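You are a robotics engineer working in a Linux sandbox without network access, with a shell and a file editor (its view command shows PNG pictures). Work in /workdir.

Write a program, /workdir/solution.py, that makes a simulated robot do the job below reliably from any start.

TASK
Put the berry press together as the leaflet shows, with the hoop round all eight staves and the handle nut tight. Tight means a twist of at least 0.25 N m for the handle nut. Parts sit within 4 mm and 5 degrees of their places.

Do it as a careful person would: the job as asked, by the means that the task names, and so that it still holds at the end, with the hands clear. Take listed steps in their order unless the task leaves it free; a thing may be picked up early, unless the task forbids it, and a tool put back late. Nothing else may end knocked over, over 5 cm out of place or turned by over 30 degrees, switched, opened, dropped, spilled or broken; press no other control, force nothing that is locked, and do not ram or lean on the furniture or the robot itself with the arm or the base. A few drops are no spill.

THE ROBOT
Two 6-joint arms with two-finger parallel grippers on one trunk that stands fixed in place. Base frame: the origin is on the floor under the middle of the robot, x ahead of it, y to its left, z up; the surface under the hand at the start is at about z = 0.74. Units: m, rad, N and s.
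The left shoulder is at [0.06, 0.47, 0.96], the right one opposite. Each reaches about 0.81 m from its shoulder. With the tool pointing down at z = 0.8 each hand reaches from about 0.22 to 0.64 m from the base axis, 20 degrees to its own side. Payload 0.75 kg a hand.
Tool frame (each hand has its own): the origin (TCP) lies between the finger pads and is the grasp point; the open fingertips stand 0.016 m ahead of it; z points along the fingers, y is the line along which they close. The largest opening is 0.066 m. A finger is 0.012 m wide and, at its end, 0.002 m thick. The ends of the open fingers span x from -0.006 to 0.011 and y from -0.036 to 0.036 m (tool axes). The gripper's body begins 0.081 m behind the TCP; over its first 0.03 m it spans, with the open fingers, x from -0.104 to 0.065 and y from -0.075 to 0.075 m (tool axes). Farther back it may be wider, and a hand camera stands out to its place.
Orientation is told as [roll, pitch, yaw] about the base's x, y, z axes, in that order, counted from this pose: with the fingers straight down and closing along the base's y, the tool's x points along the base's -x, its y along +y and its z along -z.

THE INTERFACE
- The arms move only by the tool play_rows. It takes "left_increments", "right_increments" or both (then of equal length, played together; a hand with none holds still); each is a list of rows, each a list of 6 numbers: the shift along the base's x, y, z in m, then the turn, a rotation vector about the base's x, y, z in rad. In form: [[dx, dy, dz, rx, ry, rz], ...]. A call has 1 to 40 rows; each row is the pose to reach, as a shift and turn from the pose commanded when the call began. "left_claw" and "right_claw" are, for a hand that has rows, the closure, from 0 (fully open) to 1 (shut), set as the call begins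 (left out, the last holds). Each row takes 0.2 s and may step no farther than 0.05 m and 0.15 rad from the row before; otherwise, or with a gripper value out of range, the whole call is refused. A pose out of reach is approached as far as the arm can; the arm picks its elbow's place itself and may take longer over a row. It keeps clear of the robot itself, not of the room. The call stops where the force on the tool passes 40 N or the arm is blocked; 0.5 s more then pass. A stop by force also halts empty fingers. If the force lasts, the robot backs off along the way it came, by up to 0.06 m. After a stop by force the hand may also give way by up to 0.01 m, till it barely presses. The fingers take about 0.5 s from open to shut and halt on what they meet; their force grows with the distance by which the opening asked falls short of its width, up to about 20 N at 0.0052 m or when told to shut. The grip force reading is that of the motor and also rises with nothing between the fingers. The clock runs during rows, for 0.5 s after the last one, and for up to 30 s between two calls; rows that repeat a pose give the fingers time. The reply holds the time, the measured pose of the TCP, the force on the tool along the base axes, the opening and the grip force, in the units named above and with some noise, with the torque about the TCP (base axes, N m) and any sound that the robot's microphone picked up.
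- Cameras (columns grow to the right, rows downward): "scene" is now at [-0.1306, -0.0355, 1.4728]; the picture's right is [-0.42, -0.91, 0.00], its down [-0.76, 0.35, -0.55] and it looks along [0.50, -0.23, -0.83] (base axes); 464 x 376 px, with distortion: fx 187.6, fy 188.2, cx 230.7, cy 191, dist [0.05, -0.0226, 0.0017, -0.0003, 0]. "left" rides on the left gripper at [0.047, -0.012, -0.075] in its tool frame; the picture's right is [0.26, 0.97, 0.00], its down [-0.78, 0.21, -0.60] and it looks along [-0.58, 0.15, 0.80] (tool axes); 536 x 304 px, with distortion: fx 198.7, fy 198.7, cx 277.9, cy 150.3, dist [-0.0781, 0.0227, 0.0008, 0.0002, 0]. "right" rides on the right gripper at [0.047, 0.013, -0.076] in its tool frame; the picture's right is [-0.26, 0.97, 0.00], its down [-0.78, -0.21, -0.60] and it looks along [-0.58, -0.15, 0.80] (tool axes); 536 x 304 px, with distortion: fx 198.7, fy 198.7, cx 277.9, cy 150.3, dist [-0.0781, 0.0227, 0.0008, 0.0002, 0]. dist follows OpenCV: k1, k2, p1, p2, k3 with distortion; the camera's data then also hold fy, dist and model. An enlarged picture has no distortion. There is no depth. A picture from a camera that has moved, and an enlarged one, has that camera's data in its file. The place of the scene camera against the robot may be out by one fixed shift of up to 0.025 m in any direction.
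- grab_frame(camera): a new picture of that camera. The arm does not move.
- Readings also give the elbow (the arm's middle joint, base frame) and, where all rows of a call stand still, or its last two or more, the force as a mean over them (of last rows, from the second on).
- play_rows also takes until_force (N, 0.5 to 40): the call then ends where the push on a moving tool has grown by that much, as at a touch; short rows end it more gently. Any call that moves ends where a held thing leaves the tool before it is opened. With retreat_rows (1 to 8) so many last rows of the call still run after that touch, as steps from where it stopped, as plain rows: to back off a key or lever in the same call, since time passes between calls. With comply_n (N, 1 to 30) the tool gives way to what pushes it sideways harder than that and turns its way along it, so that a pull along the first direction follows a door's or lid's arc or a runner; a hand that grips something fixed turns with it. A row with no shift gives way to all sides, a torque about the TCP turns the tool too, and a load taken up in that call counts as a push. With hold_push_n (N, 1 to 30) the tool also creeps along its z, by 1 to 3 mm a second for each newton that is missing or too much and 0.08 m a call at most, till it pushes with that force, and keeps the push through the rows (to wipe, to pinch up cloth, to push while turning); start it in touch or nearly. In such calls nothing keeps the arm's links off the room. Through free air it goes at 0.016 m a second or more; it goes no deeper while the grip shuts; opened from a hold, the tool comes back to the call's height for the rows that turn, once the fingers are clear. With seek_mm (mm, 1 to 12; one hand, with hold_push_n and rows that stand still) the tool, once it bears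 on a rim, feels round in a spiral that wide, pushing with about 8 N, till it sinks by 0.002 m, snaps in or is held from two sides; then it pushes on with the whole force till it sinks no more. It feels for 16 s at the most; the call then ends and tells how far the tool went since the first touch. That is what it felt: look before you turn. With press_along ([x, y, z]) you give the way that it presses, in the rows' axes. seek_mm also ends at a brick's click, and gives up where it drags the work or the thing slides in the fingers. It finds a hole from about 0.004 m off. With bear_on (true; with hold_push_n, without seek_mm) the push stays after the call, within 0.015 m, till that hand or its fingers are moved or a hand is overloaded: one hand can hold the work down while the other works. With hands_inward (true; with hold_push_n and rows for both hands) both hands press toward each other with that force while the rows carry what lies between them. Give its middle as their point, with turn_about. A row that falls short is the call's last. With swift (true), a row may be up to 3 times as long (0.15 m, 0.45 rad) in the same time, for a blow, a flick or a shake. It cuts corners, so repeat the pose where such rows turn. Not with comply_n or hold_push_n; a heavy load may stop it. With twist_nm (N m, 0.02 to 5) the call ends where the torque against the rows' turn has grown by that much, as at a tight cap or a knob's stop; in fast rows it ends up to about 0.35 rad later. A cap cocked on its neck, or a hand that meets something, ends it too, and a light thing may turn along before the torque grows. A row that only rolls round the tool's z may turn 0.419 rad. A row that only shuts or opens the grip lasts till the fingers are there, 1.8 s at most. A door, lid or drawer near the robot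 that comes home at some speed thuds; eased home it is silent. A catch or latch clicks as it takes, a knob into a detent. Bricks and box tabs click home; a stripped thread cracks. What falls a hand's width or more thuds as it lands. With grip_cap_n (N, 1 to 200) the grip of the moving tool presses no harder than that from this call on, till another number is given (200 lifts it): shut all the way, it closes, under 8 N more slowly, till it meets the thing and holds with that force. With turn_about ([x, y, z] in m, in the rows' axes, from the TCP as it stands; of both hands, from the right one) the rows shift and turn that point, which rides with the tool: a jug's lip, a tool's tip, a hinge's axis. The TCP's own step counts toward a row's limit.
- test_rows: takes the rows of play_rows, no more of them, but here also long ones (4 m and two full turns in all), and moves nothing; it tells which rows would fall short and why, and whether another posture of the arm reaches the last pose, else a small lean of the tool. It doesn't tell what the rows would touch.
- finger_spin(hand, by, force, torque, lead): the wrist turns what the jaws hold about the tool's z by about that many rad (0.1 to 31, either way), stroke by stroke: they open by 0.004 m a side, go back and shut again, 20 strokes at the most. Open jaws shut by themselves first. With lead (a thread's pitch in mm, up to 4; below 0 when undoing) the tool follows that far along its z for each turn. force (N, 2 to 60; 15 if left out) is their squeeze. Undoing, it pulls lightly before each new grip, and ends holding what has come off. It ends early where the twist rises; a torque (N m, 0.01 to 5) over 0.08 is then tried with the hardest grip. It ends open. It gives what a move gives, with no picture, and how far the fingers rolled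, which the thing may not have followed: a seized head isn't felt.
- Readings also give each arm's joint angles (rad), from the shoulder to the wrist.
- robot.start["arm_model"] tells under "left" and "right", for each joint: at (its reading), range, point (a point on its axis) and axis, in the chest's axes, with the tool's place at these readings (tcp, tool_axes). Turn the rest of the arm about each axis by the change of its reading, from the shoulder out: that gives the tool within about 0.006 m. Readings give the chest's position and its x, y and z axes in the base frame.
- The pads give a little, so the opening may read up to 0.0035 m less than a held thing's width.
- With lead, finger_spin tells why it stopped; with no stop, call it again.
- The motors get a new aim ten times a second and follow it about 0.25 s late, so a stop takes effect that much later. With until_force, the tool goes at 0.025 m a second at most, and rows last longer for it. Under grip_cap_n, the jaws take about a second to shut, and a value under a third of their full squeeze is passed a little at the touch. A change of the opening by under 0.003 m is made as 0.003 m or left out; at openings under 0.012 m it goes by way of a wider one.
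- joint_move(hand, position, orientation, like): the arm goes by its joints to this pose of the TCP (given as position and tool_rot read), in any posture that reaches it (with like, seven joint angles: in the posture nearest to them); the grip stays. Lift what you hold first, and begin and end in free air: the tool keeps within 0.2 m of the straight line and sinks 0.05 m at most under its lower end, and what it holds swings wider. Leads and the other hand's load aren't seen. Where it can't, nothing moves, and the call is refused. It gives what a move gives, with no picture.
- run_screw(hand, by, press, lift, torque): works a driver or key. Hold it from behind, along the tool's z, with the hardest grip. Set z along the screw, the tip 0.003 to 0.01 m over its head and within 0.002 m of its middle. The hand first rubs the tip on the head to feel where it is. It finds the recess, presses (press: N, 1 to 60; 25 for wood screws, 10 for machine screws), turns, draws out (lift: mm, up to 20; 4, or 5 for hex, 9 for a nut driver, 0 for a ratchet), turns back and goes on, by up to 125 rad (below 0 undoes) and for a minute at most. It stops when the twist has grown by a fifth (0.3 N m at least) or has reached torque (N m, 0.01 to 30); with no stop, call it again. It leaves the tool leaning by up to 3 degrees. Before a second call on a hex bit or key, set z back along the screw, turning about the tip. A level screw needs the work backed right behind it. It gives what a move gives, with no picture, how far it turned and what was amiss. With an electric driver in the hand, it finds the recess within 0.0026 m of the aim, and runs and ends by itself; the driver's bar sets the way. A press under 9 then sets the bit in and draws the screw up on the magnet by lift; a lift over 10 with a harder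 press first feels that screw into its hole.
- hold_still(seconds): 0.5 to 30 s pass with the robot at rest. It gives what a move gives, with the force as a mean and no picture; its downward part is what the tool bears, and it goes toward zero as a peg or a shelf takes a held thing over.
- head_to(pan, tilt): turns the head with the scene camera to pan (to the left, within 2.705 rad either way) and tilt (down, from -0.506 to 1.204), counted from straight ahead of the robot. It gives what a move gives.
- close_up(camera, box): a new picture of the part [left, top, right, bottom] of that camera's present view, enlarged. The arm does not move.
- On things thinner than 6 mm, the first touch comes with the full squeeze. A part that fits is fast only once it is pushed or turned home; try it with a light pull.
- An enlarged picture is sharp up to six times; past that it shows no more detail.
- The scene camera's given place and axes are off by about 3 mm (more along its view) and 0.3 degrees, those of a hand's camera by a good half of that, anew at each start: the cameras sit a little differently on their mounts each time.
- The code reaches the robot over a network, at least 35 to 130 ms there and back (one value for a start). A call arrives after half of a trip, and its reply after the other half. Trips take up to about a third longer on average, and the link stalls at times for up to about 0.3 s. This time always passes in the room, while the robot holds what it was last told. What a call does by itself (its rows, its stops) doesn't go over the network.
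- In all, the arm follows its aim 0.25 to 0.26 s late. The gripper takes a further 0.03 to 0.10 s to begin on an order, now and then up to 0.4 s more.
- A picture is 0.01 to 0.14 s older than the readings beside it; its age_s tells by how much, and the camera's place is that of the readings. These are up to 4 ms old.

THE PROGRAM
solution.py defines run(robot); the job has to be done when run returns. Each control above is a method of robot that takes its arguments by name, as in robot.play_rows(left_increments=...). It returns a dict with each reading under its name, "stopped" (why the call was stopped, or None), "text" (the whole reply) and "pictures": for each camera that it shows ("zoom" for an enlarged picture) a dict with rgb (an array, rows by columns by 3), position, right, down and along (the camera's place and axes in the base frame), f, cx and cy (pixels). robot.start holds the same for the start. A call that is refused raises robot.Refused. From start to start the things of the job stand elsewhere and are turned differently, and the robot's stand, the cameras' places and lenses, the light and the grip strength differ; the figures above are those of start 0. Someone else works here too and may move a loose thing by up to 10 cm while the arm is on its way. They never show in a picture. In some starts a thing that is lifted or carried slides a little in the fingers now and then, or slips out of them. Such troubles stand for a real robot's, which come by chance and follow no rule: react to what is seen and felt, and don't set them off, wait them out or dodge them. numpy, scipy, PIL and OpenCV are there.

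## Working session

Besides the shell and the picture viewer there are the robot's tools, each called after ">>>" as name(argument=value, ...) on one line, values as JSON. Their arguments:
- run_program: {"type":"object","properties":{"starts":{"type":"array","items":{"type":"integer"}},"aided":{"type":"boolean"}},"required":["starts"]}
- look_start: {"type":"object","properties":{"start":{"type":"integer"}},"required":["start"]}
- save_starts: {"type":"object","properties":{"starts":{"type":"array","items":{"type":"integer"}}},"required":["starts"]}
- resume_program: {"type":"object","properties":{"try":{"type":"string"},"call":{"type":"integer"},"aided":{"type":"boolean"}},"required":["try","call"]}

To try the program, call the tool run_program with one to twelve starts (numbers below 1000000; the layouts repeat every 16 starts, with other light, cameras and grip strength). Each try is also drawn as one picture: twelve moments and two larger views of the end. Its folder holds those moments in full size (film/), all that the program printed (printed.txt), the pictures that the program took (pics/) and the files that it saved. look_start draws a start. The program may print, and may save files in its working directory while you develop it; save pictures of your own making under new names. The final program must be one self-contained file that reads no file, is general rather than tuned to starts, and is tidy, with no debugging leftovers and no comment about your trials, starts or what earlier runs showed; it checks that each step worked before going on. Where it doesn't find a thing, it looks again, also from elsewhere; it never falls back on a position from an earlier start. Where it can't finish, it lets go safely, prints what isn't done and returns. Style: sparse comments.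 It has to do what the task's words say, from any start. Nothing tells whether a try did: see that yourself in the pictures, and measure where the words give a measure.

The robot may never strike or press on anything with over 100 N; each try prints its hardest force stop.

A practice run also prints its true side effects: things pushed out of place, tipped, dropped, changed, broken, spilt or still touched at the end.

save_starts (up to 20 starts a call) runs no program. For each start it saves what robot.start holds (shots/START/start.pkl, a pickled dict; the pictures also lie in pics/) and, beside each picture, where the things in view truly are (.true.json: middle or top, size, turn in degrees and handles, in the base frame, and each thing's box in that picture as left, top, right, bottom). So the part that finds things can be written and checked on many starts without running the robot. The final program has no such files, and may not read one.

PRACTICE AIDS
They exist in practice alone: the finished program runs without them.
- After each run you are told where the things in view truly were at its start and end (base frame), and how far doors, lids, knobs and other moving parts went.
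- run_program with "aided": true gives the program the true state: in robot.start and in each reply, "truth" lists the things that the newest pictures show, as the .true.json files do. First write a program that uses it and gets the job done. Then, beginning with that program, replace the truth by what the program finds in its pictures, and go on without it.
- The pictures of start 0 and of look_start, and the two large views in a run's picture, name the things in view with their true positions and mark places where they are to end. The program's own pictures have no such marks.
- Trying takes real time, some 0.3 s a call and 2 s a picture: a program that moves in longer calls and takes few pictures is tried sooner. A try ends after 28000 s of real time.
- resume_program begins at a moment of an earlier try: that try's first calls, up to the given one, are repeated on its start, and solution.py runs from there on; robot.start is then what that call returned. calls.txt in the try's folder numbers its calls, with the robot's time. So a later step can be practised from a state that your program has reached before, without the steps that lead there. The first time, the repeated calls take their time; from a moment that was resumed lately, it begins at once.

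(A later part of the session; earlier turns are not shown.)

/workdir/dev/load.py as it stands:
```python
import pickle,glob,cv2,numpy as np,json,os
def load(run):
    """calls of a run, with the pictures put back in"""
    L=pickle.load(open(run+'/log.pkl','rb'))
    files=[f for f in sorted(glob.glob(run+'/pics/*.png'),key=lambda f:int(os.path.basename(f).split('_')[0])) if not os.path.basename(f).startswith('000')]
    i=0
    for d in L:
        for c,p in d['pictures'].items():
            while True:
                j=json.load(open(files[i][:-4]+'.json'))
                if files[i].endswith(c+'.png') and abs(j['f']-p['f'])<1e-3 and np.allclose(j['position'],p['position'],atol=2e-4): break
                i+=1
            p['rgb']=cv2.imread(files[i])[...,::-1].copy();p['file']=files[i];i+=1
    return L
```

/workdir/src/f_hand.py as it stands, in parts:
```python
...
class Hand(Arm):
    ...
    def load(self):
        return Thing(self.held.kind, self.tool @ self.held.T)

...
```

```bash
cd /workdir; cat src/g_job.py dev/zdev.py dev/m1.py dev/m2.py dev/build.sh
```

```text
# ---------------------------------------------------------------- the job

FLOOR, POCKET_TOP, SHOULDER, SCREW_TOP = 40, 57.8, 83.5, 211
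STACK = [(SLEEVE, 70), (DISC, 28), (SPACER, 18), (SPACER, 18), (HEAD, 16), (RING, 8)]


def leaflet_steps(base):
    """The leaflet's steps, each a kind and its seats."""

    def seat(z, mouth, top, yaw=0, out=0):
        return Site(base @ spin(Z, yaw * DEG) @ pose(np.array([out, 0, z]) * MM), mouth=(mouth - z) * MM, entry=(top + 20 - z) * MM)

    levels = FLOOR + np.cumsum([0] + [height for _, height in STACK])
    stack = [(kind, [seat(z, SCREW_TOP, SCREW_TOP)]) for (kind, _), z in zip(STACK, levels)]
    staves = [(STAVE, [seat(FLOOR, POCKET_TOP, POCKET_TOP, yaw, 58) for yaw in yaws]) for yaws in ((90, 45, 0, 315), (135, 180, 225, 270))]
    hoop = (HOOP, [seat(FLOOR + SHOULDER, FLOOR + 100, SCREW_TOP, 90)])
    return stack[:1] + staves + [hoop] + stack[1:] + [(NUT, [seat(levels[-1], SCREW_TOP, SCREW_TOP)])]


class Job:
    def __init__(self, robot):
        self.robot, self.head = robot, Head(robot)
        self.hands = [Hand(robot, name) for name in ("left", "right")]
        self.press, self.fixed, self.loose, self.placed = [], [], [], []
        self.area = np.zeros((0, 2))

    @property
    def things(self):
        return self.press + self.fixed + self.placed + self.loose

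    @property
    def limbs(self):
        return [limb for hand in self.hands for limb in hand.limbs]

    # ------------------------------------------------------------ moving

    def travel(self, hand, goal, opening=None):
        for other in self.hands:
            if other is not hand:
                self.park(other)
        self.drive(hand, goal, opening)

    def drive(self, hand, goal, opening=None):
        carried = hand_points(max(hand.gap, opening or 0))
        if hand.held:
            carried = np.vstack([carried, apply(hand.held.T, hand.held.kind.shape.points[::2])])
        hand.follow(route(hand, hand.q, goal, carried, Terrain(self.things)), opening)

    def park(self, hand):
        if np.abs(hand.q - hand.park).max() > 0.1:
            self.drive(hand, hand.park)

    # ------------------------------------------------------------ looking

    def get_bearings(self):
        """Finds the base, the leaflet and the parts, then has each hand look at the base from all round."""
        for hand in self.hands:
            self.park(hand)
        for _ in range(3):
            view = self.head.overview(self.limbs)
            seen = find_base(view)
            if seen is not None:
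                break
        else:
            raise Trouble("the press's base is not to be seen")
        base = pose(np.r_[seen[:2, 3], TABLE], rot(Z * heading(seen)))
        self.head.correction = base @ inv(seen)
        view.T = self.head.correction @ view.T
        self.press = press_at(base)
        self.fixed = [thing for thing in [find_leaflet(view, base)] if thing]
        self.note(discover(view, (RACK, PEG) + PARTS, self.things))
        self.calibration = Calibration(self.hands, base)
        for hand in self.hands:
            self.calibrate(hand)
        self.press = press_at(self.calibration.base)

    def calibrate(self, hand):
        base = self.press[0]
        options = lookouts(hand, base.centre + Z * 0.03, (0.22, 0.45), Terrain(self.things), TABLE + 0.2)
        visited, good = [hand.q], 0
        while good < 7:
            if len(visited) > 14 or not len(options):
                raise Trouble(f"the {hand.name} hand cannot make out the base")
            apart = norm((options[:, None] - np.array(visited)) * [2, 2, 1.5, 1.2, 1.2, 0.7]).min(1)
            visited.append(options[(apart * np.exp(-0.08 * norm(options - hand.q))).argmax()])
            self.travel(hand, visited[-1])
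            hand.grip(0.066)
            view = hand.look(corners_of(self.press), 20 if good else 60)
            fit, start = sight_base(view, base.T, self.loose if good > 2 else [])
            if fit and fit.support > 0.68 and fit.seen > 200:
                self.calibration.add(hand, view, fit, start)
                good += 1

    def note(self, found):
        self.fixed += [t for t in found if t.kind not in PARTS]
        self.loose += [t for t in found if t.kind in PARTS]
        self.area = np.vstack([self.area, corners_of(self.loose + self.press)[:, :2]])

    def refit(self, view, thing, reaches):
        """Updates a loose thing from a view that bears it out; gives what the view shows."""
        seen = settle(view, thing, [t for t in self.things if t is not thing], reaches, prior([6, 6, 2], [0.5, 0.5, 10]))
        if seen.score > 0.55 and seen.shown > 0.3:
            thing.T, thing.rise = seen.T, seen.rise
        return seen

    def survey(self):
        for hand in self.hands:
            self.park(hand)
        view = self.head.overview(self.limbs)
        for thing in list(self.loose):
            seen = self.refit(view, thing, (3, 2, 1.3, 0.8))
            if seen.score < 0.55 and seen.shown > 0.4:
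                self.loose.remove(thing)
        self.note(discover(view, PARTS, self.things))

    def check_load(self, hand):
        """Sees how the part lies in the fingers; tells how far it has moved there."""
        if hand.gap < hand.grasp.width - 4.5 * MM:
            hand.held = None
            raise Trouble("the part slipped out of the fingers")
        load, pads = hand.load, hand.tool @ pose(TIP / 2)
        view = hand.look(corners_of([load]), 18)
        load, tries = hand.load, []
        for turn in (0, 12, -12, 25, -25):
            T = pads @ spin(Y, turn * DEG) @ inv(pads) @ load.T
            for reaches, turns in (((5, 3, 2), [2, 8, 3]), ((2, 1.3, 0.8), [1.5, 4, 2])):
                fit = Fit([view], [Thing(load.kind, T)], prior([4, 1.2, 4], turns, pads, apply(T, load.kind.shape.centre)[0]), reaches)
                T = fit.motion @ T
            tries.append((fit.support, T))
            if fit.support > 0.7:
                break
        support, T = max(tries, key=lambda t: t[0])
        if support < 0.45:
            raise Trouble("the part does not lie in the fingers as it should")
        hand.held = Thing(load.kind, inv(hand.tool) @ T)
        return norm(corners_of([load]) - corners_of([hand.load])).max()

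    # ------------------------------------------------------------ picking and placing

    def pick(self, move):
        hand, grasp, thing = move.arm, move.grasp, move.source.thing
        on_part = inv(thing.T) @ move.source.T @ move.turn_in @ grasp.T
        self.travel(hand, hand.joints(backed(thing.T @ on_part, BACK[-1])), grasp.wide)
        hand.servo(backed(thing.T @ on_part, BACK[-1]), within=(3, 3, 3))
        view = hand.look(np.vstack([corners_of([thing]), thing.centre + circle(0.07, 0, 8)]))
        if self.refit(view, thing, (7, 5, 3, 2, 1.3, 0.8)).score < 0.55:
            self.loose.remove(thing)
            raise Trouble(f"the {thing.kind.name} is not where it was")
        for other in self.loose:
            if other is not thing and norm(other.centre - thing.centre) < 0.15:
                self.refit(view, other, (4, 2.5, 1.5, 1))
        terrain = Terrain([t for t in self.things if t is not thing])
        if not np.isfinite(room_cost(hand, thing.T @ on_part, grasp.wide, terrain)):
            raise Trouble(f"there is no room for the fingers at the {thing.kind.name}")
        near = backed(raised(thing.T, thing.rise) @ on_part, 0.025)
        hand.slide(near)
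        hand.servo(near, within=(1.5, 1.5, 3))
        if self.refit(hand.look(corners_of([thing])), thing, (3, 2, 1.3, 0.8)).score < 0.3:
            raise Trouble(f"the {thing.kind.name} has been moved")
        T = raised(thing.T, thing.rise)
        hand.slide(T @ on_part, 0.025, until_force=8)
        hand.servo(T @ on_part, until_force=8)
        if norm(hand.miss(T @ on_part, TIP)) > 3.5 * MM:
            raise Trouble(f"the fingers met something at the {thing.kind.name}")
        hand.grip(0)
        self.loose.remove(thing)
        if not -4.5 * MM < hand.gap - grasp.width < 3 * MM:
            raise Trouble(f"the fingers missed the {thing.kind.name}")
        hand.held, hand.grasp = Thing(thing.kind, inv(hand.tool) @ T), grasp
        hand.slide(raised(hand.tool, move.source.entry))
        self.check_load(hand)

    def lower(self, hand, aim, beyond, force=5):
        """Lowers the load until it bears on something; tells how far above its aim it is."""
        foot = hand.held.T[:3, 3]
        for push in (force, force + 4):
            hand.slide(raised(aim, -beyond), 0.025, until_force=push)
            if hand.miss(aim, foot)[2] < 2 * MM:
                break
        return hand.miss(aim, foot)[2]

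    def let_go(self, hand):
        thing, hand.held = hand.load, None
        hand.grip(hand.grasp.loose)
        hand.slide(backed(hand.tool, BACK[-1]))
        return thing

    def put_down(self, hand, site, turn):
        self.travel(hand, hand.joints(raised(site.T @ turn @ inv(hand.held.T), site.entry)))
        self.check_load(hand)
        aim = site.T @ turn @ inv(hand.held.T)
        hand.slide(raised(aim, 0.009))
        hand.servo(raised(aim, 0.008), hand.held.T[:3, 3], (2, 2, 2))
        if self.lower(hand, aim, 0.009, 4) > 6 * MM:
            raise Trouble("something is in the way on the table")
        thing = self.let_go(hand)
        self.loose.append(laid(thing.kind, thing.T, site.rest))

    def sight_press(self, hand):
        """The correction that takes the press to where this hand sees it."""
        view = hand.look(corners_of(self.press[:1]))
        others = self.placed + self.loose + ([hand.load] if hand.held else [])
        fit = Fit([view], self.press, prior(1.2, 0.3, view.T, self.press[0].centre), (3, 2, 1.3, 0.8), others=others)
        return fit.motion if fit.support > 0.5 and fit.seen > 40 else np.eye(4)

    def insert(self, hand, site, turn):
        seat = site.T @ turn
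        self.travel(hand, hand.joints(raised(seat @ inv(hand.held.T), site.entry)))
        self.check_load(hand)
        for attempt in range(4):
            hand.slide(raised(seat @ inv(hand.held.T), site.mouth + 0.009))
            local = self.sight_press(hand)
            self.check_load(hand)
            aim, foot = local @ seat @ inv(hand.held.T), hand.held.T[:3, 3]
            hand.servo(raised(aim, site.mouth + 0.004), foot, (0.7, 0.7, 2))
            left = self.lower(hand, aim, 0.004)
            if left < 2.5 * MM:
                break
        else:
            raise Trouble(f"the {hand.held.kind.name} does not go in")
        thing = self.let_go(hand)
        self.placed.append(Thing(thing.kind, seat))

    def choose(self, kind, seats):
        sources = [Site(t.T, t.rest, t) for t in self.loose if t.kind is kind]
        if not sources:
            raise Trouble(f"no {kind.name} is to be seen")
        cost, move = plan(self.hands, kind, sources, seats, [], self.things)
        if cost > REGRASP + 3:
            spots = free_spots(kind, {0} | {s.rest for s in sources}, self.things, self.area, self.hands)
            cost, move = plan(self.hands, kind, sources, seats, spots, self.things)
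        if move is None:
            raise Trouble(f"no {kind.name} is within reach")
        return move

    def fit_part(self, kind, seats):
        while True:
            move = self.choose(kind, seats)
            self.pick(move)
            if move.target in seats:
                self.insert(move.arm, move.target, move.turn_out)
                return seats.remove(move.target)
            self.put_down(move.arm, move.target, move.turn_out)


# ================================================================ DEV LAYER
import pickle, time, traceback, base64, zlib, io
np.set_printoptions(precision=1, suppress=True, linewidth=200)
LOG = open("log.txt", "w", buffering=1)
NCALL = [0]; CLOCK = [0.0]; T0 = time.time(); VIEWS = []; TRUTH = [None]
def say(*a): print("%6.1f #%d" % (CLOCK[0], NCALL[0]), *a, file=LOG)
class Tap:
    def __init__(s, robot): s._r = robot; s.start = robot.start; s.Refused = robot.Refused; TRUTH[0] = robot.start.get("truth")
    def __getattr__(s, name):
        f = getattr(s._r, name)
        def call(**k):
            NCALL[0] += 1
            r = f(**k); CLOCK[0] = r.get("clock", CLOCK[0])
            if r.get("truth"): TRUTH[0] = r["truth"]
            extra = [l for l in r.get("text", "").split("\n") if l and not l.startswith(("left_", "right_", "chest", "head", "clock", "left joints", "right joints", "stops so far"))]
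            if name not in ("close_up", "grab_frame") and extra: say("   !", name, " / ".join(extra)[:260])
            return r
        return call
def draw(view, things, k=1):
    im = cv2.resize(np.clip(view.rgb - 6, 0, 255).astype(np.uint8)[..., ::-1], None, fx=k, fy=k, interpolation=cv2.INTER_CUBIC)
    for t in things:
        P, o, ol, _ = t.kind.shape.edges(apply(inv(t.T), view.eye)[0]); P = apply(t.T, P)
        v = view.unhidden(P, [x for x in things if x is not t] + view.blockers)
        for u, l in zip((view.project(P[v]) + .5) * k - .5, ol[v]): cv2.circle(im, tuple(int(a) for a in np.round(u * 16)), 12, (0, 255, 0) if l else (255, 120, 0), -1, shift=4)
    return im
def shot(tag, view, things):
    im = draw(view, things); cv2.putText(im, "%d %s" % (NCALL[0], tag), (4, 14), 0, .5, (0, 255, 255), 1)
    cv2.imwrite("v%04d_%s.jpg" % (NCALL[0], tag.split()[0]), im, [1, 88])
def wrap_method(cls, name):
    def deco(g):
        f = getattr(cls, name); setattr(cls, name, lambda *a, **k: g(f, *a, **k))
    return deco
def tilt(T): return np.degrees(np.arccos(min(1, -T[2, 2])))
LASTVIEW = [None]; LASTFIT = [None]
@wrap_method(Hand, "look")
def _(f, s, *a, **k):
    v = LASTVIEW[0] = f(s, *a, **k); VIEWS.append(dict(call=NCALL[0], hand=s.name, T=v.T, f=v.f, centre=v.centre, tool=s.tool, gap=s.gap, tint=s.tint, held=s.held and (s.held.kind.name, s.held.T), things=[(t.kind.name, t.T, t.rest) for t in JOB[0].things if t.kind.name != "leaflet"]))
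    return v
@wrap_method(Fit, "__init__")
def _(f, s, *a, **k): f(s, *a, **k); LASTFIT[0] = s
@wrap_method(Hand, "play")
def _(f, s, path, opening=None, **k):
    r = f(s, path, opening, **k); e = offset(s.tool @ pose(TIP), s.tool_at(path[-1]) @ pose(TIP))
    say("     play", s.name[0], len(path), k or "", "err", e[:3] / MM, e[3:] / DEG, "dq", (s.q - path[-1]) * 1e3, "F", np.array(s.reply[s.name + "_contact_force"]), "gap %.1f" % (s.gap / MM), "STOP" if r else "")
    return r
@wrap_method(Calibration, "add")
def _(f, s, hand, view, fit, base):
    x = offset(fit.motion @ base, s.surveyed); f(s, hand, view, fit, base)
    say("  cal", hand.name, "sup %.2f" % fit.support, x[:3] / MM, x[3:] / DEG, "bias", hand.bias / DEG, "shift", hand.shift / MM, "mount", offset(hand.mount, hand.given_mount)[:3] / MM)
@wrap_method(Job, "refit")
def _(f, s, view, thing, reaches):
    T = thing.T; r = f(s, view, thing, reaches); x = offset(r.T, T)
    if r.shown > .05: say("  refit", thing.kind.name, thing.centre / MM, "score %.2f shown %.2f" % (r.score, r.shown), x[:2] / MM, "rise %.1f yaw %.1f" % (r.rise / MM, x[5] / DEG))
    if thing is TARGET[0]: shot("refit %.2f" % r.score, view, [Thing(r.kind, raised(r.T, r.rise))])
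    return r
@wrap_method(Job, "check_load")
def _(f, s, hand):
    T = hand.held.T
    try: return f(s, hand)
    finally:
        if hand.held:
            x = offset(hand.held.T, T); shot("load %.2f" % LASTFIT[0].support, LASTVIEW[0], [hand.load])
            say("  load sup %.2f seen %d" % (LASTFIT[0].support, LASTFIT[0].seen), x[:3] / MM, x[3:] / DEG, truth_of(hand.load))
@wrap_method(Job, "sight_press")
def _(f, s, hand):
    M = f(s, hand); fit = LASTFIT[0]; say("  press sup %.2f seen %d" % (fit.support, fit.seen), fit.x[:3] / MM, fit.x[3:] / DEG)
    shot("press %.2f" % fit.support, LASTVIEW[0], [Thing(t.kind, M @ t.T) for t in s.press + s.placed] + ([hand.load] if hand.held else [])); return M
@wrap_method(Job, "lower")
def _(f, s, hand, aim, *a, **k):
    r = f(s, hand, aim, *a, **k); say("  lower", hand.miss(aim, hand.held.T[:3, 3]) / MM); return r
TARGET = [None]; JOB = [None]; SHIFT = [None]
def truth_of(thing):
    if not TRUTH[0]: return ""
    c = [np.array(t["centre"]) for t in TRUTH[0] if "centre" in t]
    if SHIFT[0] is None: SHIFT[0] = np.median([min((t.centre - x for t in JOB[0].loose), key=norm) for x in c], 0)
    return "truth %s" % (min((thing.centre - SHIFT[0] - x for x in c), key=norm) / MM)
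@wrap_method(Job, "pick")
def _(f, s, m):
    TARGET[0] = m.source.thing
    say("PICK", m.source.thing.kind.name, m.arm.name, "at", m.source.thing.centre / MM, "rest", m.source.thing.rest, "w %.0f tilt %.0f>%.0f" % (m.grasp.width / MM, tilt(m.source.T @ m.turn_in @ m.grasp.T), tilt(m.target.T @ m.turn_out @ m.grasp.T)), "to", m.target.T[:3, 3] / MM, "real %.0f" % (time.time() - T0))
    return f(s, m)
@wrap_method(Job, "note")
def _(f, s, found):
    f(s, found)
    for t in found: say("  found", t.kind.name, t.centre / MM, "rest", t.rest, "score %.2f" % t.score)
@wrap_method(Head, "overview")
def _(f, s, *a):
    v = f(s, *a); cv2.imwrite("v%04d_overview.jpg" % NCALL[0], np.clip(v.rgb - 6, 0, 255).astype(np.uint8)[..., ::-1]); return v
@wrap_method(Job, "__init__")
def _(f, s, robot): JOB[0] = s; f(s, robot)
@wrap_method(Job, "get_bearings")
def _(f, s): f(s); truth_of(s.press[0]); say("BASE", s.press[0].T[:3, 3] / MM, heading(s.press[0].T) / DEG, "true shift", SHIFT[0] is not None and SHIFT[0] / MM); checkpoint("bearings")
NAMED = {k.name: k for k in PARTS + (RACK, PEG, BASE, SCREW)}
NAMED.update({"g%s%d" % (k.name, i): g for k, gs in GRASPS.items() for i, g in enumerate(gs)})
class Pk(pickle.Pickler):
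    def persistent_id(s, o):
        if isinstance(o, Tap): return "robot"
        if isinstance(o, Kind) and o.name in NAMED: return o.name
        if isinstance(o, np.ndarray) and o.ndim == 3 and o.dtype == np.uint8: return "img%d,%d" % o.shape[:2]
        if isinstance(o, type) and o.__name__ in globals() and o.__module__ == __name__: return "cls" + o.__name__
def checkpoint(tag):
    with open("ck%04d.pkl" % NCALL[0], "wb") as f: Pk(f).dump((JOB[0], NCALL[0], SHIFT[0]))
    say("CHECKPOINT", tag)
def restore(robot, data):
    class Un(pickle.Unpickler):
        def persistent_load(s, k):
            if k == "robot": return robot
            if k.startswith("img"): return np.zeros((*map(int, k[3:].split(",")), 3), np.uint8)
            return globals()[k[3:]] if k.startswith("cls") else NAMED[k]
    JOB[0], NCALL[0], SHIFT[0] = Un(io.BytesIO(zlib.decompress(base64.b64decode(data)))).load()
    robot.start = dict(robot.start, pictures={"scene": JOB[0].head.lens, **{h.name: h.lens for h in JOB[0].hands}})
    return JOB[0]
def guarded(body):
    def run(robot):
        try: body(Tap(robot))
        except Exception as e: say(traceback.format_exc()); print("EXC", repr(e)[:200])
        say("END real %.0f" % (time.time() - T0)); pickle.dump(VIEWS, open("views.pkl", "wb"))
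    return run
@guarded
def run(robot):
    job = Job(robot); job.get_bearings()
    steps = leaflet_steps(job.press[0].T)
    for kind, seats in steps[:2]:
        for k in range(min(2, len(seats))):
            job.fit_part(kind, seats); checkpoint(kind.name)
    for h in job.hands: job.park(h)
    v = job.head.look(corners_of(job.press), job.limbs); shot("end", v, job.press + job.placed)
@guarded
def run(robot):
    rng=np.random.default_rng(int(abs(robot.start['left_position'][1])*1e4));hands=[Hand(robot,n) for n in('left','right')];D=[];M=[]
    te=Terrain([])
    for h in hands: h.follow(route(h,h.q,h.park,hand_points(.066),te))
    for h in hands:
        n=0
        while n<110:
            R=spin(Z,rng.uniform(-1.6,1.6))@spin(Y,-rng.uniform(-.3,1.5))@pose(R=DOWN)@spin(Z,rng.uniform(-3,3))
            T=pose([rng.uniform(.2,.5),rng.uniform(-.85,.85),.98])@R
            Ts=np.array([raised(T,-.01*k) for k in range(25)]);q=h.inverse(Ts);ok=np.isfinite(strain(q))
            m=int(np.argmin(np.r_[ok,False]))
            if m<16 or (Ts[0,:3,3]-.2*Ts[0,:3,2])[0]>.36: continue
            way=h.forward(np.linspace(h.q,q[0],13)[1:-1]);rows=offset(np.concatenate([way,Ts[:m]]),h.forward(h.q))
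            try: r=robot._r.test_rows(**{h.name+'_increments':rows.tolist()})
            except Exception as e: say('refused',e);continue
            D.append((h.name,q[:m],r['text']));n+=1
    pickle.dump(D,open('deck.pkl','wb'))
    h=hands[1];cmd=h.forward(h.q)
    r=robot.joint_move(hand='right',position=[.35,-.3,1.05],orientation=[0,0,0]);h.read(r);cmd=pose([.35,-.3,1.05],DOWN)
    def go(qs,tag):
        nonlocal cmd
        Ts=h.forward(np.array(qs));r=robot.play_rows(right_increments=offset(Ts,cmd).tolist());cmd=Ts[-1];h.read(r);M.append((tag,np.array(qs),h.q,r['right_contact_force']))
    for k in range(12):
        while 1:
            R=spin(Z,rng.uniform(-.5,1.2))@spin(Y,-rng.uniform(-.2,.9))@pose(R=DOWN)@spin(Z,rng.uniform(-2.5,2.5))
            T=pose([rng.uniform(.35,.54),rng.uniform(-.6,.1),rng.uniform(1.02,1.06)])@R;g=h.inverse(T);q0=h.inverse(cmd)
            way=np.linspace(q0,g,int(np.abs(g-q0).sum()/.1)+2)[1:]
            if strain(g)<3 and len(way)<38 and h.forward(way)[:,2,3].min()>1.0: break
        go(list(way)+[g]*(k%2),'long');go([g],'hold')
        for j in range(9):
            g=g+rng.normal(0,1,6)*PLAY*(1.2 if j<7 else 2.5);go([g],'small')
    pickle.dump(M,open('moves.pkl','wb'))
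#!/bin/bash
# build.sh [main.py [checkpoint.pkl]] : dev build of solution.py; no arguments = clean build
cd /workdir
if [ $# -eq 0 ]; then cat src/[a-z]_*.py > solution.py; exit; fi
cat src/[a-z]_*.py dev/zdev.py > solution.py
if [ -n "$2" ]; then python3 -c "import sys,zlib,base64;print('STATE=%r'%base64.b64encode(zlib.compress(open('$2','rb').read())))" >> solution.py; else echo "STATE=None" >> solution.py; fi
cat dev/$1 >> solution.py
python3 -m py_compile solution.py
```

```bash
cd /workdir; cat src/b_see.py src/c_find.py dev/lib.py dev/t_plan.py dev/t_map.py
```

```text
# ---------------------------------------------------------------- seeing

def ramp(v, low, high):
    return np.clip((v - low) / (high - low), 0, 1)


# Memberships from brightness l and log(R/G), log(G/B), each counted from the table's own.
COLOURS = {
    "wood": lambda l, a, b: ramp(b + 0.3 * (l - 0.55).clip(0) * (b > 0), 0.06, 0.13) * ramp(a, 0.48, 0.38),
    "walnut": lambda l, a, b: ramp(a, 0.1, 0.17) * ramp(a, 0.5, 0.4) * ramp(b, -0.03, 0.03) * ramp(b, 0.24, 0.18) * ramp(l, 0.45, 0.2),
    "brass": lambda l, a, b: ramp(b - 0.6 * a - 0.12 * l.clip(-1, 0.4), 0.13, 0.22),
    "red": lambda l, a, b: ramp(a, 0.25, 0.42) * ramp(b, 0.12, 0.04),
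    "iron": lambda l, a, b: ramp(-a - b, 0.11, 0.2) * ramp(l, 0.45, 0.15) * ramp(b - a, 0.09, 0.04),
    "green": lambda l, a, b: ramp(b - a, 0.03, 0.08) * ramp(a, -0.1, -0.16),
    "white": lambda l, a, b: ramp(l, 0.25, 0.4) * ramp(a + b, -0.1, -0.16),
    "table": lambda l, a, b: ramp(np.hypot(a, b), 0.16, 0.1) * ramp(l, 0.65, 0.5),
}


class View:
    """An undistorted picture, the pose it was taken from and the things known to be in the way."""

    def __init__(self, rgb, T, f, centre, blockers=(), tint=None):
        self.T, self.f, self.centre, self.blockers = T, f, np.array(centre, float), list(blockers)
        self.size = np.array(rgb.shape[1::-1])
        self.rgb = cv2.GaussianBlur(rgb.astype(np.float32), (0, 0), 0.7) + 6
        soft = np.array(cv2.split(cv2.GaussianBlur(self.rgb - 6, (0, 0), 0.9)))
        r, g, b = np.log(soft + 4) + 0.55 * (soft / 255) ** 5  # undoes the camera's flattening of highlights
        self.features = np.array([(r + g + b) / 3, r - g, g - b])
        self.tint = self.table_tint(tint)
        self.features -= self.tint[:, None, None]
        self.maps = {}

    @property
    def eye(self):
        return self.T[:3, 3]

    def table_tint(self, known):
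        grid = np.stack(np.meshgrid(*(np.arange(2, n, 5) for n in self.size)), -1).reshape(-1, 2)
        spots = self.on_plane(grid, TABLE)
        grid = grid[(np.abs(spots[:, :2] - [0.48, -0.22]) < [0.26, 0.62]).all(1) & (self.mask(self.blockers)[grid[:, 1], grid[:, 0]] == 0)]
        found = self.features[:, grid[:, 1], grid[:, 0]].T
        tint = np.array([4.5, 0.16, 0.22]) if known is None else known
        for width in (0.2, 0.14, 0.1, 0.07) if known is None else (0.08, 0.06):
            near = norm(found[:, 1:] - tint[1:]) < width
            if near.sum() > 150:
                tint = np.median(found[near], axis=0)
        return tint.astype(np.float32)

    def colour(self, name):
        if name not in self.maps:
            self.maps[name] = COLOURS[name](*self.features).astype(np.float32)
        return self.maps[name]

    def project(self, points):
        local = (points - self.eye) @ self.T[:3, :3]
        return local[..., :2] / local[..., 2:].clip(0.003) * self.f + self.centre

    def on_plane(self, pixels, z):
        rays = np.c_[(pixels - self.centre) / self.f, np.ones(len(pixels))] @ self.T[:3, :3].T
        return self.eye + rays * ((z - self.eye[2]) / rays[:, 2:].clip(None, -1e-3))

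    def scale(self, points):
        return self.f / ((points - self.eye) @ self.T[:3, 2]).clip(0.003)

    def holds(self, pixels, margin=3):
        return ((pixels > margin) & (pixels < self.size - 1 - margin)).all(-1)

    def at(self, image, pixels, outside=0):
        u = np.rint(pixels.clip(0, self.size - 1)).astype(int)
        return np.where(self.holds(pixels, 0), image[u[..., 1], u[..., 0]], outside)

    def mask(self, things, grow=0):
        mask = np.zeros(self.size[::-1], np.uint8)
        for thing in things:
            for piece in thing.kind.shape.pieces:
                u = self.project(apply(thing.T, piece)).clip(-8000, 8000)
                cv2.fillConvexPoly(mask, cv2.convexHull((u * 8).astype(np.int32)), 1, shift=3)
        return cv2.dilate(mask, np.ones((2 * grow + 1,) * 2, np.uint8))

    def unhidden(self, points, others, grow=1.5 * MM):
        free = self.holds(self.project(points))
        for other in others:
            rays, to = unit(points - self.eye), other.centre - self.eye
            test = free & (norm(np.cross(rays, to)) < other.kind.shape.radius + grow)
            if test.any():
                back = inv(other.T)
                ends = apply(back, points[test] - rays[test] * 2 * grow)
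                free[test] = ~other.kind.shape.hides(apply(back, self.eye)[0], ends, grow)
        return free


def match_edges(view, thing, reach, others):
    """For each visible model edge point, the likeliest picture edge along its normal."""
    R = thing.T[:3, :3]
    points, out, outline, face = thing.kind.shape.edges(apply(inv(thing.T), view.eye)[0])
    points, out, top = apply(thing.T, points), out @ R.T, face @ R[2] > 0.7
    keep = view.unhidden(points, others + view.blockers)
    if keep.sum() < 4:
        return None
    points, out, outline, top = points[keep], out[keep], outline[keep], top[keep]
    u, scale = view.project(points), view.scale(points)
    normal = unit(view.project(points + out * 1e-4) - u)
    sigma = (reach * scale).clip(1.2)
    step = np.clip(np.median(sigma) / 7, 0.5, 3)
    span, side = max(1, round(1.1 / step)), max(1, round(2.6 / step))
    n = int(2.3 * min(sigma.max(), 2 * np.median(sigma)) / step) + side + span
    s = np.arange(-n, n + 1) * step
    line = (u[:, None] + normal[:, None] * s[:, None]).astype(np.float32)

    def across(image, k):
        values = cv2.remap(image, line, None, cv2.INTER_LINEAR, borderMode=cv2.BORDER_REPLICATE)
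        return np.roll(values, k, 1), np.roll(values, -k, 1)

    inner, outer = across(view.rgb, span)
    change = 2 * (outer - inner) / (outer + inner)
    light = change.mean(2)
    strength = np.sqrt(light ** 2 + 6 * ((change - light[..., None]) ** 2).sum(2))
    before, after = np.roll(strength, 1, 1), np.roll(strength, -1, 1)
    peak = (strength > before) & (strength >= after) & (np.abs(s) < (n - side - 0.5) * step)
    fitting = np.where(top[:, None], np.where(light < 0, 0.9, 0.2), 0.6)
    if thing.kind.colour:
        inner, outer = across(view.colour(thing.kind.colour), side)
        fitting = np.where(outline[:, None], 0.12 + 0.88 * inner * (1 - 0.6 * outer), fitting)
    merit = peak * ramp(strength, 0.03, 0.3) * fitting
    best = (merit * np.exp(-0.5 * (s / sigma[:, None]) ** 2)).argmax(1)
    pick = np.arange(len(u)), best
    curve = (before + after - 2 * strength)[pick].clip(None, -1e-6)
    shift = s[best] + step * (0.5 * (before - after)[pick] / curve).clip(-0.5, 0.5)
    plane = unit(np.cross(np.c_[u + normal * shift[:, None] - view.centre, np.full(len(u), view.f)],
                          np.c_[-normal[:, 1], normal[:, 0], 0 * shift])) @ view.T[:3, :3].T
    noise = np.hypot(0.25 * MM, 0.5 / scale)
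    return points, plane, dot(plane, view.eye - points), merit[pick], noise, outline


def prior(shift, turn, frame=np.eye(4), pivot=np.zeros(3)):
    """Information on a motion about a pivot, from spreads (mm, degrees) in a frame's axes."""
    A = np.kron(np.eye(2), frame[:3, :3].T)
    A[:3, 3:] = A[:3, :3] @ skew(pivot - frame[:3, 3])
    return A.T @ np.diag(np.r_[np.broadcast_to(shift, 3) * MM, np.broadcast_to(turn, 3) * DEG] ** -2.0) @ A


class Fit:
    """Moves things as one body, about the first one's centre, until their edges meet those in the views."""

    def __init__(self, views, things, belief, reaches, others=()):
        self.pivot, self.x = things[0].centre, np.zeros(6)
        self.info, self.support, self.seen = np.zeros((6, 6)), 0.0, 0
        for reach in np.array(reaches) * MM:
            moved = [Thing(t.kind, self.motion @ t.T) for t in things]
            found = [match_edges(view, t, reach, [m for m in moved if m is not t] + list(others)) for view in views for t in moved]
            found = [f for f in found if f]
            if not found:
                return
            points, plane, gap, merit, noise, outline = (np.concatenate(c) for c in zip(*found))
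            J = np.c_[plane, np.cross(points - self.pivot - self.x[:3], plane)]
            tolerance, dx = np.hypot(reach / 2.5, noise), np.zeros(6)
            for _ in range(4):
                weight = merit / (1 + ((gap - J @ dx) / tolerance) ** 2) / tolerance ** 2 / 4
                self.info = (J.T * weight) @ J
                dx = np.linalg.solve(self.info + belief, J.T @ (weight * gap) - belief @ self.x)
            self.x = self.x + dx
        good = ramp(merit, 0.1, 0.4) * ramp(np.abs(gap - J @ dx) / noise, 3.2, 1.6)
        share = np.where(outline, 1, 0.4)
        self.support, self.seen = good @ share / share.sum(), len(good)

    @property
    def motion(self):
        return pose(self.pivot + self.x[:3], rot(self.x[3:])) @ pose(-self.pivot)


ZONE = np.array([[0.18, -0.98], [0.84, 0.6]])
ON_TABLE = prior([8, 8, 1.5], [0.3, 0.3, 15])


def in_zone(points):
    return ((points[..., :2] > ZONE[0]) & (points[..., :2] < ZONE[1])).all(-1)


def mosaic(pictures):
    """Joins enlarged pictures from one place into a single one: rgb, focal length, centre."""
    f = max(p["f"] for p in pictures)
    frames = np.array([(np.array([[0, 0], p["rgb"].shape[1::-1]]) - [p["cx"], p["cy"]]) * f / p["f"] for p in pictures])
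    centre = -frames[:, 0].min(0)
    rgb = np.zeros((*(frames[:, 1].max(0) + centre).astype(int)[::-1], 3), np.uint8)
    for p, frame in zip(pictures, frames):
        move = np.c_[np.eye(2) * f / p["f"], frame[0] + centre]
        tile = cv2.warpAffine(np.ascontiguousarray(p["rgb"]), move, rgb.shape[1::-1], flags=cv2.INTER_CUBIC)
        shown = cv2.erode(tile.max(2), np.ones((7, 7))) > 0
        both = shown & (rgb[..., 1] > 30)
        gain = np.median(rgb[both, 1] / (tile[both, 1] + 0.1)) if both.any() else 1
        rgb[shown] = (tile[shown] * gain).clip(0, 255)
    return rgb, f, centre


def blobs(view, found, least, height=0.02):
    """Pixel lists of the patches that are at least so large (m2), largest first."""
    n, labels, stats, middles = cv2.connectedComponentsWithStats(found.astype(np.uint8))
    spots = view.on_plane(middles, TABLE + height)
    area = stats[:, 4] / view.scale(spots) ** 2
    order = [k for k in np.argsort(-area) if k and area[k] > least and in_zone(spots[k])]
    return [cv2.findNonZero((labels == k).astype(np.uint8)).reshape(-1, 2) for k in order]


def laid(kind, T, rest):
    """The thing resting on the table that comes nearest to a pose."""
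    R = T[:3, :3] @ kind.rests[rest][0][:3, :3].T
    middle = apply(T, kind.shape.centre)[0]
    return Thing(kind, pose(np.r_[middle[:2], TABLE], rot(Z * np.arctan2(R[1, 0] - R[0, 1], R[0, 0] + R[1, 1]))) @ kind.rests[rest][0], rest)


def settle(view, thing, others, reaches=(3, 2, 1.3, 0.8), belief=ON_TABLE):
    """Refits a thing that rests on the table and scores how well the picture bears it out."""
    fit = Fit([view], [thing], belief, reaches, others=others)
    T = fit.motion @ thing.T
    new = Thing(thing.kind, T, thing.rest)
    points, out, outline, _ = thing.kind.shape.edges(apply(inv(T), view.eye)[0])
    inside = apply(T, (points - out * 2.2 * MM)[outline])
    shown = view.unhidden(apply(T, points[outline]), others + view.blockers)
    if shown.sum() >= 8:
        new.score = fit.support * view.at(view.colour(thing.kind.colour), view.project(inside[shown])).mean() ** 0.5
    new.shown = shown.mean()
    flat = laid(thing.kind, T, thing.rest)
    new.T, new.rise = flat.T, (new.centre - flat.centre)[2]
    return new


def guesses(view, kind, pixels, unknown):
    """Resting poses of a kind that would cover a patch of its colour."""
    colour = view.colour(kind.colour)
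    inner, outer = np.where(unknown, 0.6, colour), np.where(unknown, 0.3, colour)
    hull = np.zeros(colour.shape, np.uint8)
    cv2.fillConvexPoly(hull, cv2.convexHull(pixels), 1)
    cell = 3 * MM if kind.shape.radius < 0.1 else 5 * MM
    pixels = cv2.findNonZero(hull).reshape(-1, 2)
    pixels = pixels[::max(1, len(pixels) // 20000)]
    for index, (rest, period) in enumerate(kind.rests):
        spots = view.on_plane(pixels, TABLE + apply(rest, kind.shape.centre)[0, 2])[:, :2]
        spots = np.unique(np.rint(spots[in_zone(spots)] / cell) @ [1, 1j])
        if not 0 < len(spots) < 20000:
            continue
        spots = np.c_[spots.real * cell, spots.imag * cell, np.full(len(spots), TABLE)]
        middle, ranked = spots.mean(0), []
        for yaw in np.arange(0, period or 0.1, (7.5 if kind.shape.radius > 0.08 else 15) * DEG):
            T = spin(Z, yaw) @ rest
            points, out, outline, _ = kind.shape.edges(apply(inv(T), view.eye - middle)[0])
            pick = np.flatnonzero(outline)[::max(1, outline.sum() // 36)]
            points, out = apply(T, points[pick]), out[pick] @ T[:3, :3].T

            def cover(image, where, depth, stride=1):
                return view.at(image, view.project(where[:, None] + (points - out * depth * MM)[::stride]), 0.45).mean(1)

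            near = spots[np.argsort(-cover(inner, spots, 3, 4) + 0.4 * cover(outer, spots, -4, 4))[:40]]
            score = (cover(inner, near, 1.5) + cover(inner, near, 4.5)) / 2 - 0.5 * cover(outer, near, -2.5)
            ranked.append(Thing(kind, pose(near[score.argmax()]) @ T, index, score.max()))
        ranked.sort(key=lambda t: -t.score)
        chosen = []
        for t in ranked:
            if len(chosen) < 3 and t.score > max(0.45, ranked[0].score - 0.12):
                if all(norm(offset(t.T, c.T) * [1, 1, 1, 0.03, 0.03, 0.03]) > 0.013 for c in chosen):
                    chosen.append(t)
        yield from chosen


def overlap(a, b):
    if norm(a.centre - b.centre) > a.kind.shape.radius + b.kind.shape.radius:
        return False
    depth = -min(b.distance(apply(a.T, a.kind.shape.points)).min(), a.distance(apply(b.T, b.kind.shape.points)).min())
    return depth > (12 if RACK in (a.kind, b.kind) else 4) * MM


def discover(view, kinds, known):
    """Explains the coloured patches that the known things leave over; later finds may account for hidden halves."""
    found = []
    for name in ("wood", "walnut", "red", "brass", "green", "iron", "wood", "walnut"):
        spent = np.zeros(view.size[::-1], bool)
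        solid = cv2.morphologyEx((view.colour(name) > 0.5).astype(np.uint8), cv2.MORPH_OPEN, np.ones((3, 3))) > 0
        for _ in range(24 * any(k.colour == name for k in kinds)):
            others = known + found
            unknown = view.mask(others + view.blockers, 2) > 0
            patches = blobs(view, solid & ~unknown & ~spent, 2.2e-4)
            if not patches:
                break
            fresh = solid & ~unknown
            best, merit = None, 0
            for kind in (k for k in kinds if k.colour == name):
                for guess in guesses(view, kind, patches[0], unknown):
                    thing = settle(view, guess, others)
                    if thing.score > max(0.45, merit - 0.25) and thing.shown > 0.25 and not any(overlap(thing, o) for o in others):
                        mask = view.mask([thing]) > 0
                        new = (mask & fresh).sum() / max(1, mask.sum())
                        worth = thing.score + 0.25 * new - 0.1 * (thing.T[2, 2] < -0.5)
                        if new > 0.2 and worth > merit:
                            best, merit = thing, worth
            if best:
                found.append(best)
            else:
                spent[patches[0][:, 1], patches[0][:, 0]] = True
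    return [settle(view, t, [o for o in known + found if o is not t], (2, 1.3, 0.8)) for t in found]


def press_at(T):
    return [Thing(BASE, T), Thing(SCREW, T)]


def find_base(view):
    """The base's pose as this view has it, height and tilt included."""
    for pixels in blobs(view, cv2.morphologyEx((view.colour("red") > 0.5).astype(np.uint8), cv2.MORPH_OPEN, np.ones((3, 3))), 8e-3, 0.05):
        spots = view.on_plane(cv2.convexHull(pixels).reshape(-1, 2), TABLE + 0.043)[:, :2]
        moments = cv2.moments((spots / MM).astype(np.float32))
        tries = []
        for yaw in np.arange(0, 360, 20) * DEG:
            T = pose([moments["m10"] / moments["m00"] * MM, moments["m01"] / moments["m00"] * MM, TABLE], rot(Z * yaw))
            fit = Fit([view], press_at(T), prior([20, 20, 10], [0.3, 0.3, 15]), (9, 6, 4, 2.5, 1.5, 1, 0.7))
            tries.append((fit.seen * (fit.support - 0.3), fit.support, fit.motion @ T))
        _, support, T = max(tries, key=lambda t: t[0])
        if support > 0.4:
            return T


def find_leaflet(view, base):
    """The space that the leaflet's stand may take up: all that its white hides of the table."""
    grid = np.mgrid[0.3:0.86:0.004, base[1, 3] - 0.5:base[1, 3] + 0.45:0.004].transpose(1, 2, 0)
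    white = view.at(view.colour("white") * (view.mask(press_at(base), 3) == 0), view.project(np.dstack([grid, np.full(grid.shape[:2], TABLE)])))
    white = ndimage.binary_opening(ndimage.binary_closing(white > 0.5, np.ones((3, 3))), np.ones((3, 3)))
    labels, n = ndimage.label(white)
    sizes = np.bincount(labels.ravel())[1:]
    if n and sizes.max() > 150:
        flat = grid[labels == sizes.argmax() + 1]
        flat = flat[ConvexHull(flat).vertices] / MM
        prism = np.vstack([np.c_[flat, np.full(len(flat), z)] for z in (0, 300)])
        return Thing(Kind("leaflet", Shape([prism], step=0.05)), pose(Z * TABLE))
import sys,glob,pickle,time;sys.path[:0]=['/workdir/dev']
for _f in sorted(glob.glob('/workdir/src/[a-y]_*.py')): exec(compile(open(_f).read(),_f,'exec'),globals())
from load import load
from mont import mont
np.set_printoptions(precision=2,suppress=True,linewidth=200)
KN={'basket stave':STAVE,'screw sleeve':SLEEVE,'oak pressing disc':DISC,'spacer block':SPACER,'thrust head':HEAD,'brass ring':RING,'iron hoop':HOOP,'handle nut':NUT}
def runs(): return [glob.glob('/workdir/runs/00[56]_start%d'%s)[0] for s in range(16)]
def campose(p): return pose(p['position'],np.array([p['right'],p['down'],p['along']]).T)
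def mkview(p,T=None,**k): return View(p['rgb'],campose(p) if T is None else T,p['f'],(p['cx'],p['cy']),**k)
def draw(view,things,k=2,crop=None,others=(),text=None):
    im=cv2.resize((np.clip((view.rgb-6)*130/np.exp(view.tint[0])*.9,0,255)).astype(np.uint8)[...,::-1],None,fx=k,fy=k,interpolation=cv2.INTER_CUBIC);A=[]
    for t in things:
        P,o,ol,_=t.kind.shape.edges(apply(inv(t.T),view.eye)[0]);P=apply(t.T,P);v=view.unhidden(P,[x for x in things if x is not t]+list(others)+view.blockers)
        U=(view.project(P[v])+.5)*k-.5;A.append(U)
        for u,l in zip(U,ol[v]): cv2.circle(im,tuple(int(a) for a in np.round(u*16)),14,(0,255,0) if l else (255,120,0),-1,shift=4)
        if text and len(U): cv2.putText(im,text(t),tuple(int(a) for a in U.mean(0)),0,.5,(255,255,255),1)
    if crop:
        U=np.vstack(A)
        if len(U):
            c=((U.min(0)+U.max(0))/2).astype(int);h=int(np.ptp(U,axis=0).max()/2+crop);im=np.pad(im,((h,h),(h,h),(0,0)));im=im[c[1]:c[1]+2*h,c[0]:c[0]+2*h]
    return im
def sceneview(s):
    L=load(runs()[s]);P=[d['pictures']['zoom'] for d in L[4:17]];rgb,f,c=mosaic(P);v=View(rgb,campose(P[0]),f,c);B=find_base(v)
    B0=pose([B[0,3],B[1,3],TABLE],rot(Z*heading(B)));v.T=B0@inv(B)@v.T;return v,B0,L
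def top(v,c,half,z,res=.4):
    g=np.stack(np.meshgrid(np.arange(-half,half,res),np.arange(-half,half,res)),-1)*MM;P=np.dstack([c[0]-g[...,1],c[1]-g[...,0],np.full(g.shape[:2],z)])
    return np.clip(cv2.remap(v.rgb,v.project(P).astype(np.float32),None,cv2.INTER_CUBIC)*150/np.exp(v.tint[0]),0,255).astype(np.uint8)[...,::-1].copy()
from lib import *
from multiprocessing import Pool
cv2.setNumThreads(1)
KK={k.name:k for k in PARTS+(RACK,PEG)}
def world(s):
    B,lf,F=pickle.load(open('/workdir/dev/world%d.pkl'%s,'rb'))
    things=[Thing(KK[n],T,r) for n,T,r in F]
    fixed=press_at(B)+[Thing(Kind('leaflet',Shape([lf/MM],step=.05)),pose(Z*TABLE))]+[t for t in things if t.kind in(RACK,PEG)]
    return B,fixed,[t for t in things if t.kind in PARTS]
def steps(B):
    pk=lambda a:Site(B@spin(Z,a*DEG)@pose([.058,0,.04]),.04)
    on=lambda z,yaws=(0,):[Site(B@pose(Z*z*MM,rot(Z*y)),(232-z)*MM) for y in yaws]
    return [(SLEEVE,[on(40)]),(STAVE,[[pk(a)] for a in(90,45,0,315)]),(STAVE,[[pk(a)] for a in(135,180,225,270)]),(HOOP,[[Site(B@pose(Z*.1235,rot(Z*np.pi/2)),.11)]]),
      (DISC,[on(110)]),(SPACER,[on(138)]),(SPACER,[on(156)]),(HEAD,[on(174)]),(RING,[on(190)]),(NUT,[on(205,np.arange(12)*15*DEG)])]
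def desc(m):
    z=lambda T:np.degrees(np.arccos(min(1,-T[2,2])))
    return '%s w%.0f tilt %.0f>%.0f%s'%(m.arm.name[0],m.grasp.width*1e3,z(m.source.T@m.turn_in@m.grasp.T),z(m.target.T@m.turn_out@m.grasp.T),'^' if (m.target.T@m.turn_out@m.grasp.T)[2,0]>.01 else '')
def one(s):
    B,fixed,loose=world(s);arms=[Arm('left'),Arm('right')];out='start %d B %s\n'%(s,B[:2,3]);t0=time.time()
    area=np.vstack([apply(t.T,t.kind.shape.corners)[:,:2] for t in loose+fixed[:1]])
    for kind,groups in steps(B):
        while groups:
            if len(groups)>1:
                full=[[Thing(kind,g[0].T) for g in groups if g is not h] for h in groups]
                c=[]
                for g,f in zip(groups,full):
                    te=Terrain(fixed+loose+f);best=np.inf
                    for arm in arms:
                        for gr in GRASPS[kind]:
                            T=g[0].T@spin(Z,HALF)@gr.T;rc=reach_cost(arm,T,g[0].entry)+gr.cost
                            if rc.min()<best: best=min(best,(rc+room_cost(arm,T,gr.loose,te)).min())
                    c.append(best)
                g=groups[int(np.argmax(c))]
            else: g=groups[0]
            groups.remove(g);line='  %-13s'%kind.name+(' %4.0f'%(heading(g[0].T)/DEG) if kind is STAVE else '     ')
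            for it in range(4):
                src=[Site(t.T,thing=t) for t in loose if t.kind is kind]
                if not src: line+=' no source';break
                c,m=plan(arms,kind,src,g,[],fixed+loose)
                if c>REGRASP+3:
                    sp=free_spots(kind,{0}|{x.thing.rest for x in src},fixed+loose,area,arms)
                    c,m=plan(arms,kind,src,g,sp,fixed+loose)
                if m is None: line+=' NO PLAN %s'%[x.thing.centre for x in src];fixed.append(Thing(kind,g[0].T));break
                line+=' | %.1f %s from %s'%(c,desc(m),m.source.thing.centre[:2]);loose.remove(m.source.thing)
                if m.target in g: fixed.append(Thing(kind,m.target.T));break
                line+=' to %s'%m.target.T[:2,3];loose.append(Thing(kind,m.target.T,0 if m.target.T[2,2]>.9 else m.source.thing.rest))
            out+=line+'\n'
    return out+'  time %.0f'%(time.time()-t0)
if __name__=='__main__':
    for m in Pool(2).imap(one,[int(a) for a in sys.argv[1:]] or range(16)): print(m,flush=True)
from t_plan import *
def mapimg(things,k=.55,extra=()):
    im=np.full((int(700*k),int(1500*k),3),235,np.uint8)
    px=lambda P:np.rint(np.c_[(.55-P[:,1])*1e3*k,(.88-P[:,0])*1e3*k]).astype(np.int32)
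    for x in np.arange(.2,.9,.1): cv2.line(im,*map(tuple,px(np.array([[x,.6],[x,-1]]))),(210,210,210));cv2.putText(im,'%.1f'%x,tuple(px(np.array([[x,.55]]))[0]),0,.35,(0,0,0))
    for y in np.arange(-.9,.6,.1): cv2.line(im,*map(tuple,px(np.array([[.1,y],[.9,y]]))),(210,210,210));cv2.putText(im,'%.1f'%y,tuple(px(np.array([[.19,y]]))[0]),0,.35,(0,0,0))
    C={'wood':(60,150,220),'walnut':(30,60,110),'red':(40,40,200),'brass':(0,200,230),'iron':(60,60,60),'green':(90,130,90),None:(190,170,170)}
    for t in things:
        for p in t.kind.shape.pieces: cv2.fillConvexPoly(im,cv2.convexHull(px(apply(t.T,p))),C[t.kind.colour])
    return im
if __name__=='__main__':
    ims=[]
    for s in map(int,sys.argv[1:]):
        B,f,l=world(s);im=mapimg(f+l);cv2.putText(im,str(s),(40,30),0,1,(0,0,0),2);ims.append(im)
    if len(ims)%2: ims.append(ims[0]*0)
    cv2.imwrite('/workdir/pics/m.png',np.vstack([np.hstack(ims[i:i+2]) for i in range(0,len(ims),2)]))
```

```bash
cd /workdir; python3 - <<'E'
import pickle,collections,re
for s in (7,14):
    D=pickle.load(open(f'runs/011_start{s}/deck.pkl','rb'))
    print(len(D))
    c=collections.Counter(re.sub(r'[-\d.]+','N',t)[:200] for _,_,t in D)
    for k,v in c.most_common(8): print(v,repr(k))
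    for d in D[:4]: print(d[0],len(d[1]),d[2][:500])
E
```

```text
220
137 'every row is in reach'
6 "right hand would fall short: row N, N, N, N, N, N, N, N (row N: the arm would meet the robot's body; short by N m and N rad; no clear posture reaches the last pose from here; it does with the tool tur"
5 "right hand would fall short: row N, N, N, N, N, N, N (row N: the arm would meet the robot's body; short by N m and N rad; no clear posture reaches the last pose from here; it does with the tool turned"
4 'left hand would fall short: row N, N, N, N, N, N, N, N, N, N, N, N, N, N, N, N, N, N, N, N, N, N, N, N, N, N (row N: joint N at its end (N is at the shoulder); short by N m and N rad; another posture '
4 'left hand would fall short: row N, N, N, N, N, N, N, N, N, N, N, N, N, N, N, N, N, N, N, N, N, N, N, N, N, N (row N: joint N at its end (N is at the shoulder); short by N m and N rad; no clear posture'
4 "right hand would fall short: row N, N, N, N (row N: the arm would meet the robot's body; short by N m and N rad; no clear posture reaches the last pose from here; it does with the tool turned by [N, N"
4 'right hand would fall short: row N, N, N, N, N, N, N, N, N, N, N, N, N, N, N, N, N, N, N, N, N, N, N, N, N, N, N (row N: joint N at its end (N is at the shoulder); short by N m and N rad; no clear pos'
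4 "right hand would fall short: row N, N, N, N, N (row N: the arm would meet the robot's body; short by N m and N rad; no clear posture reaches the last pose from here; it does with the tool turned by [N"
left 25 left hand would fall short: row 12, 13, 14, 15, 16, 17, 18, 19, 20, 21, 22, 23, 24, 25, 26, 27, 28, 29, 30, 31, 32, 33, 34, 35, 36 (row 12: the arm would meet the robot's body; short by 0.001 m and 1.396 rad; no clear posture reaches the last pose from here; it does with the tool turned by [0.349, 0.105, 0.367] rad about the base axes)
left 25 left hand would fall short: row 10, 11, 12, 13, 14, 15, 16, 17, 18, 19, 20, 21, 22, 23, 24, 25, 26, 27, 28, 29, 30, 31, 32, 33, 34, 35, 36 (row 10: joint 6 at its end (1 is at the shoulder); short by 0.007 m and 0.646 rad; another posture of the arm reaches the last pose)
left 25 every row is in reach
left 25 every row is in reach
220
150 'every row is in reach'
5 'left hand would fall short: row N, N, N, N, N, N, N, N, N, N, N, N, N, N, N, N, N, N, N, N, N, N, N, N, N, N (row N: joint N at its end (N is at the shoulder); short by N m and N rad; another posture '
5 'right hand would fall short: row N, N, N, N, N, N, N, N, N, N, N, N, N, N, N, N, N, N, N, N, N, N, N, N, N, N (row N: joint N at its end (N is at the shoulder); short by N m and N rad; another posture'
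4 'left hand would fall short: row N, N, N, N, N, N, N, N, N, N, N, N, N, N, N, N, N, N, N, N, N, N, N, N, N, N, N (row N: joint N at its end (N is at the shoulder); short by N m and N rad; another postu'
3 'left hand would fall short: row N, N, N, N, N, N, N, N, N, N, N, N, N, N, N, N, N, N, N, N, N, N, N, N, N (row N: joint N at its end (N is at the shoulder); short by N m and N rad; another posture of '
3 'left hand would fall short: row N, N, N, N, N, N, N, N, N, N, N, N, N, N, N, N, N, N, N, N, N, N, N, N, N (row N: joint N at its end (N is at the shoulder); short by N m and N rad; no clear posture re'
3 "left hand would fall short: row N, N, N, N (row N: the arm would meet the robot's body; short by N m and N rad; no clear posture reaches the last pose from here; it does with the tool turned by [N, N,"
3 'right hand would fall short: row N, N, N, N, N, N, N, N, N, N, N, N, N, N, N, N, N, N, N, N, N, N, N, N, N, N, N (row N: joint N at its end (N is at the shoulder); short by N m and N rad; another post'
left 25 every row is in reach
left 25 every row is in reach
left 25 every row is in reach
left 25 every row is in reach
```

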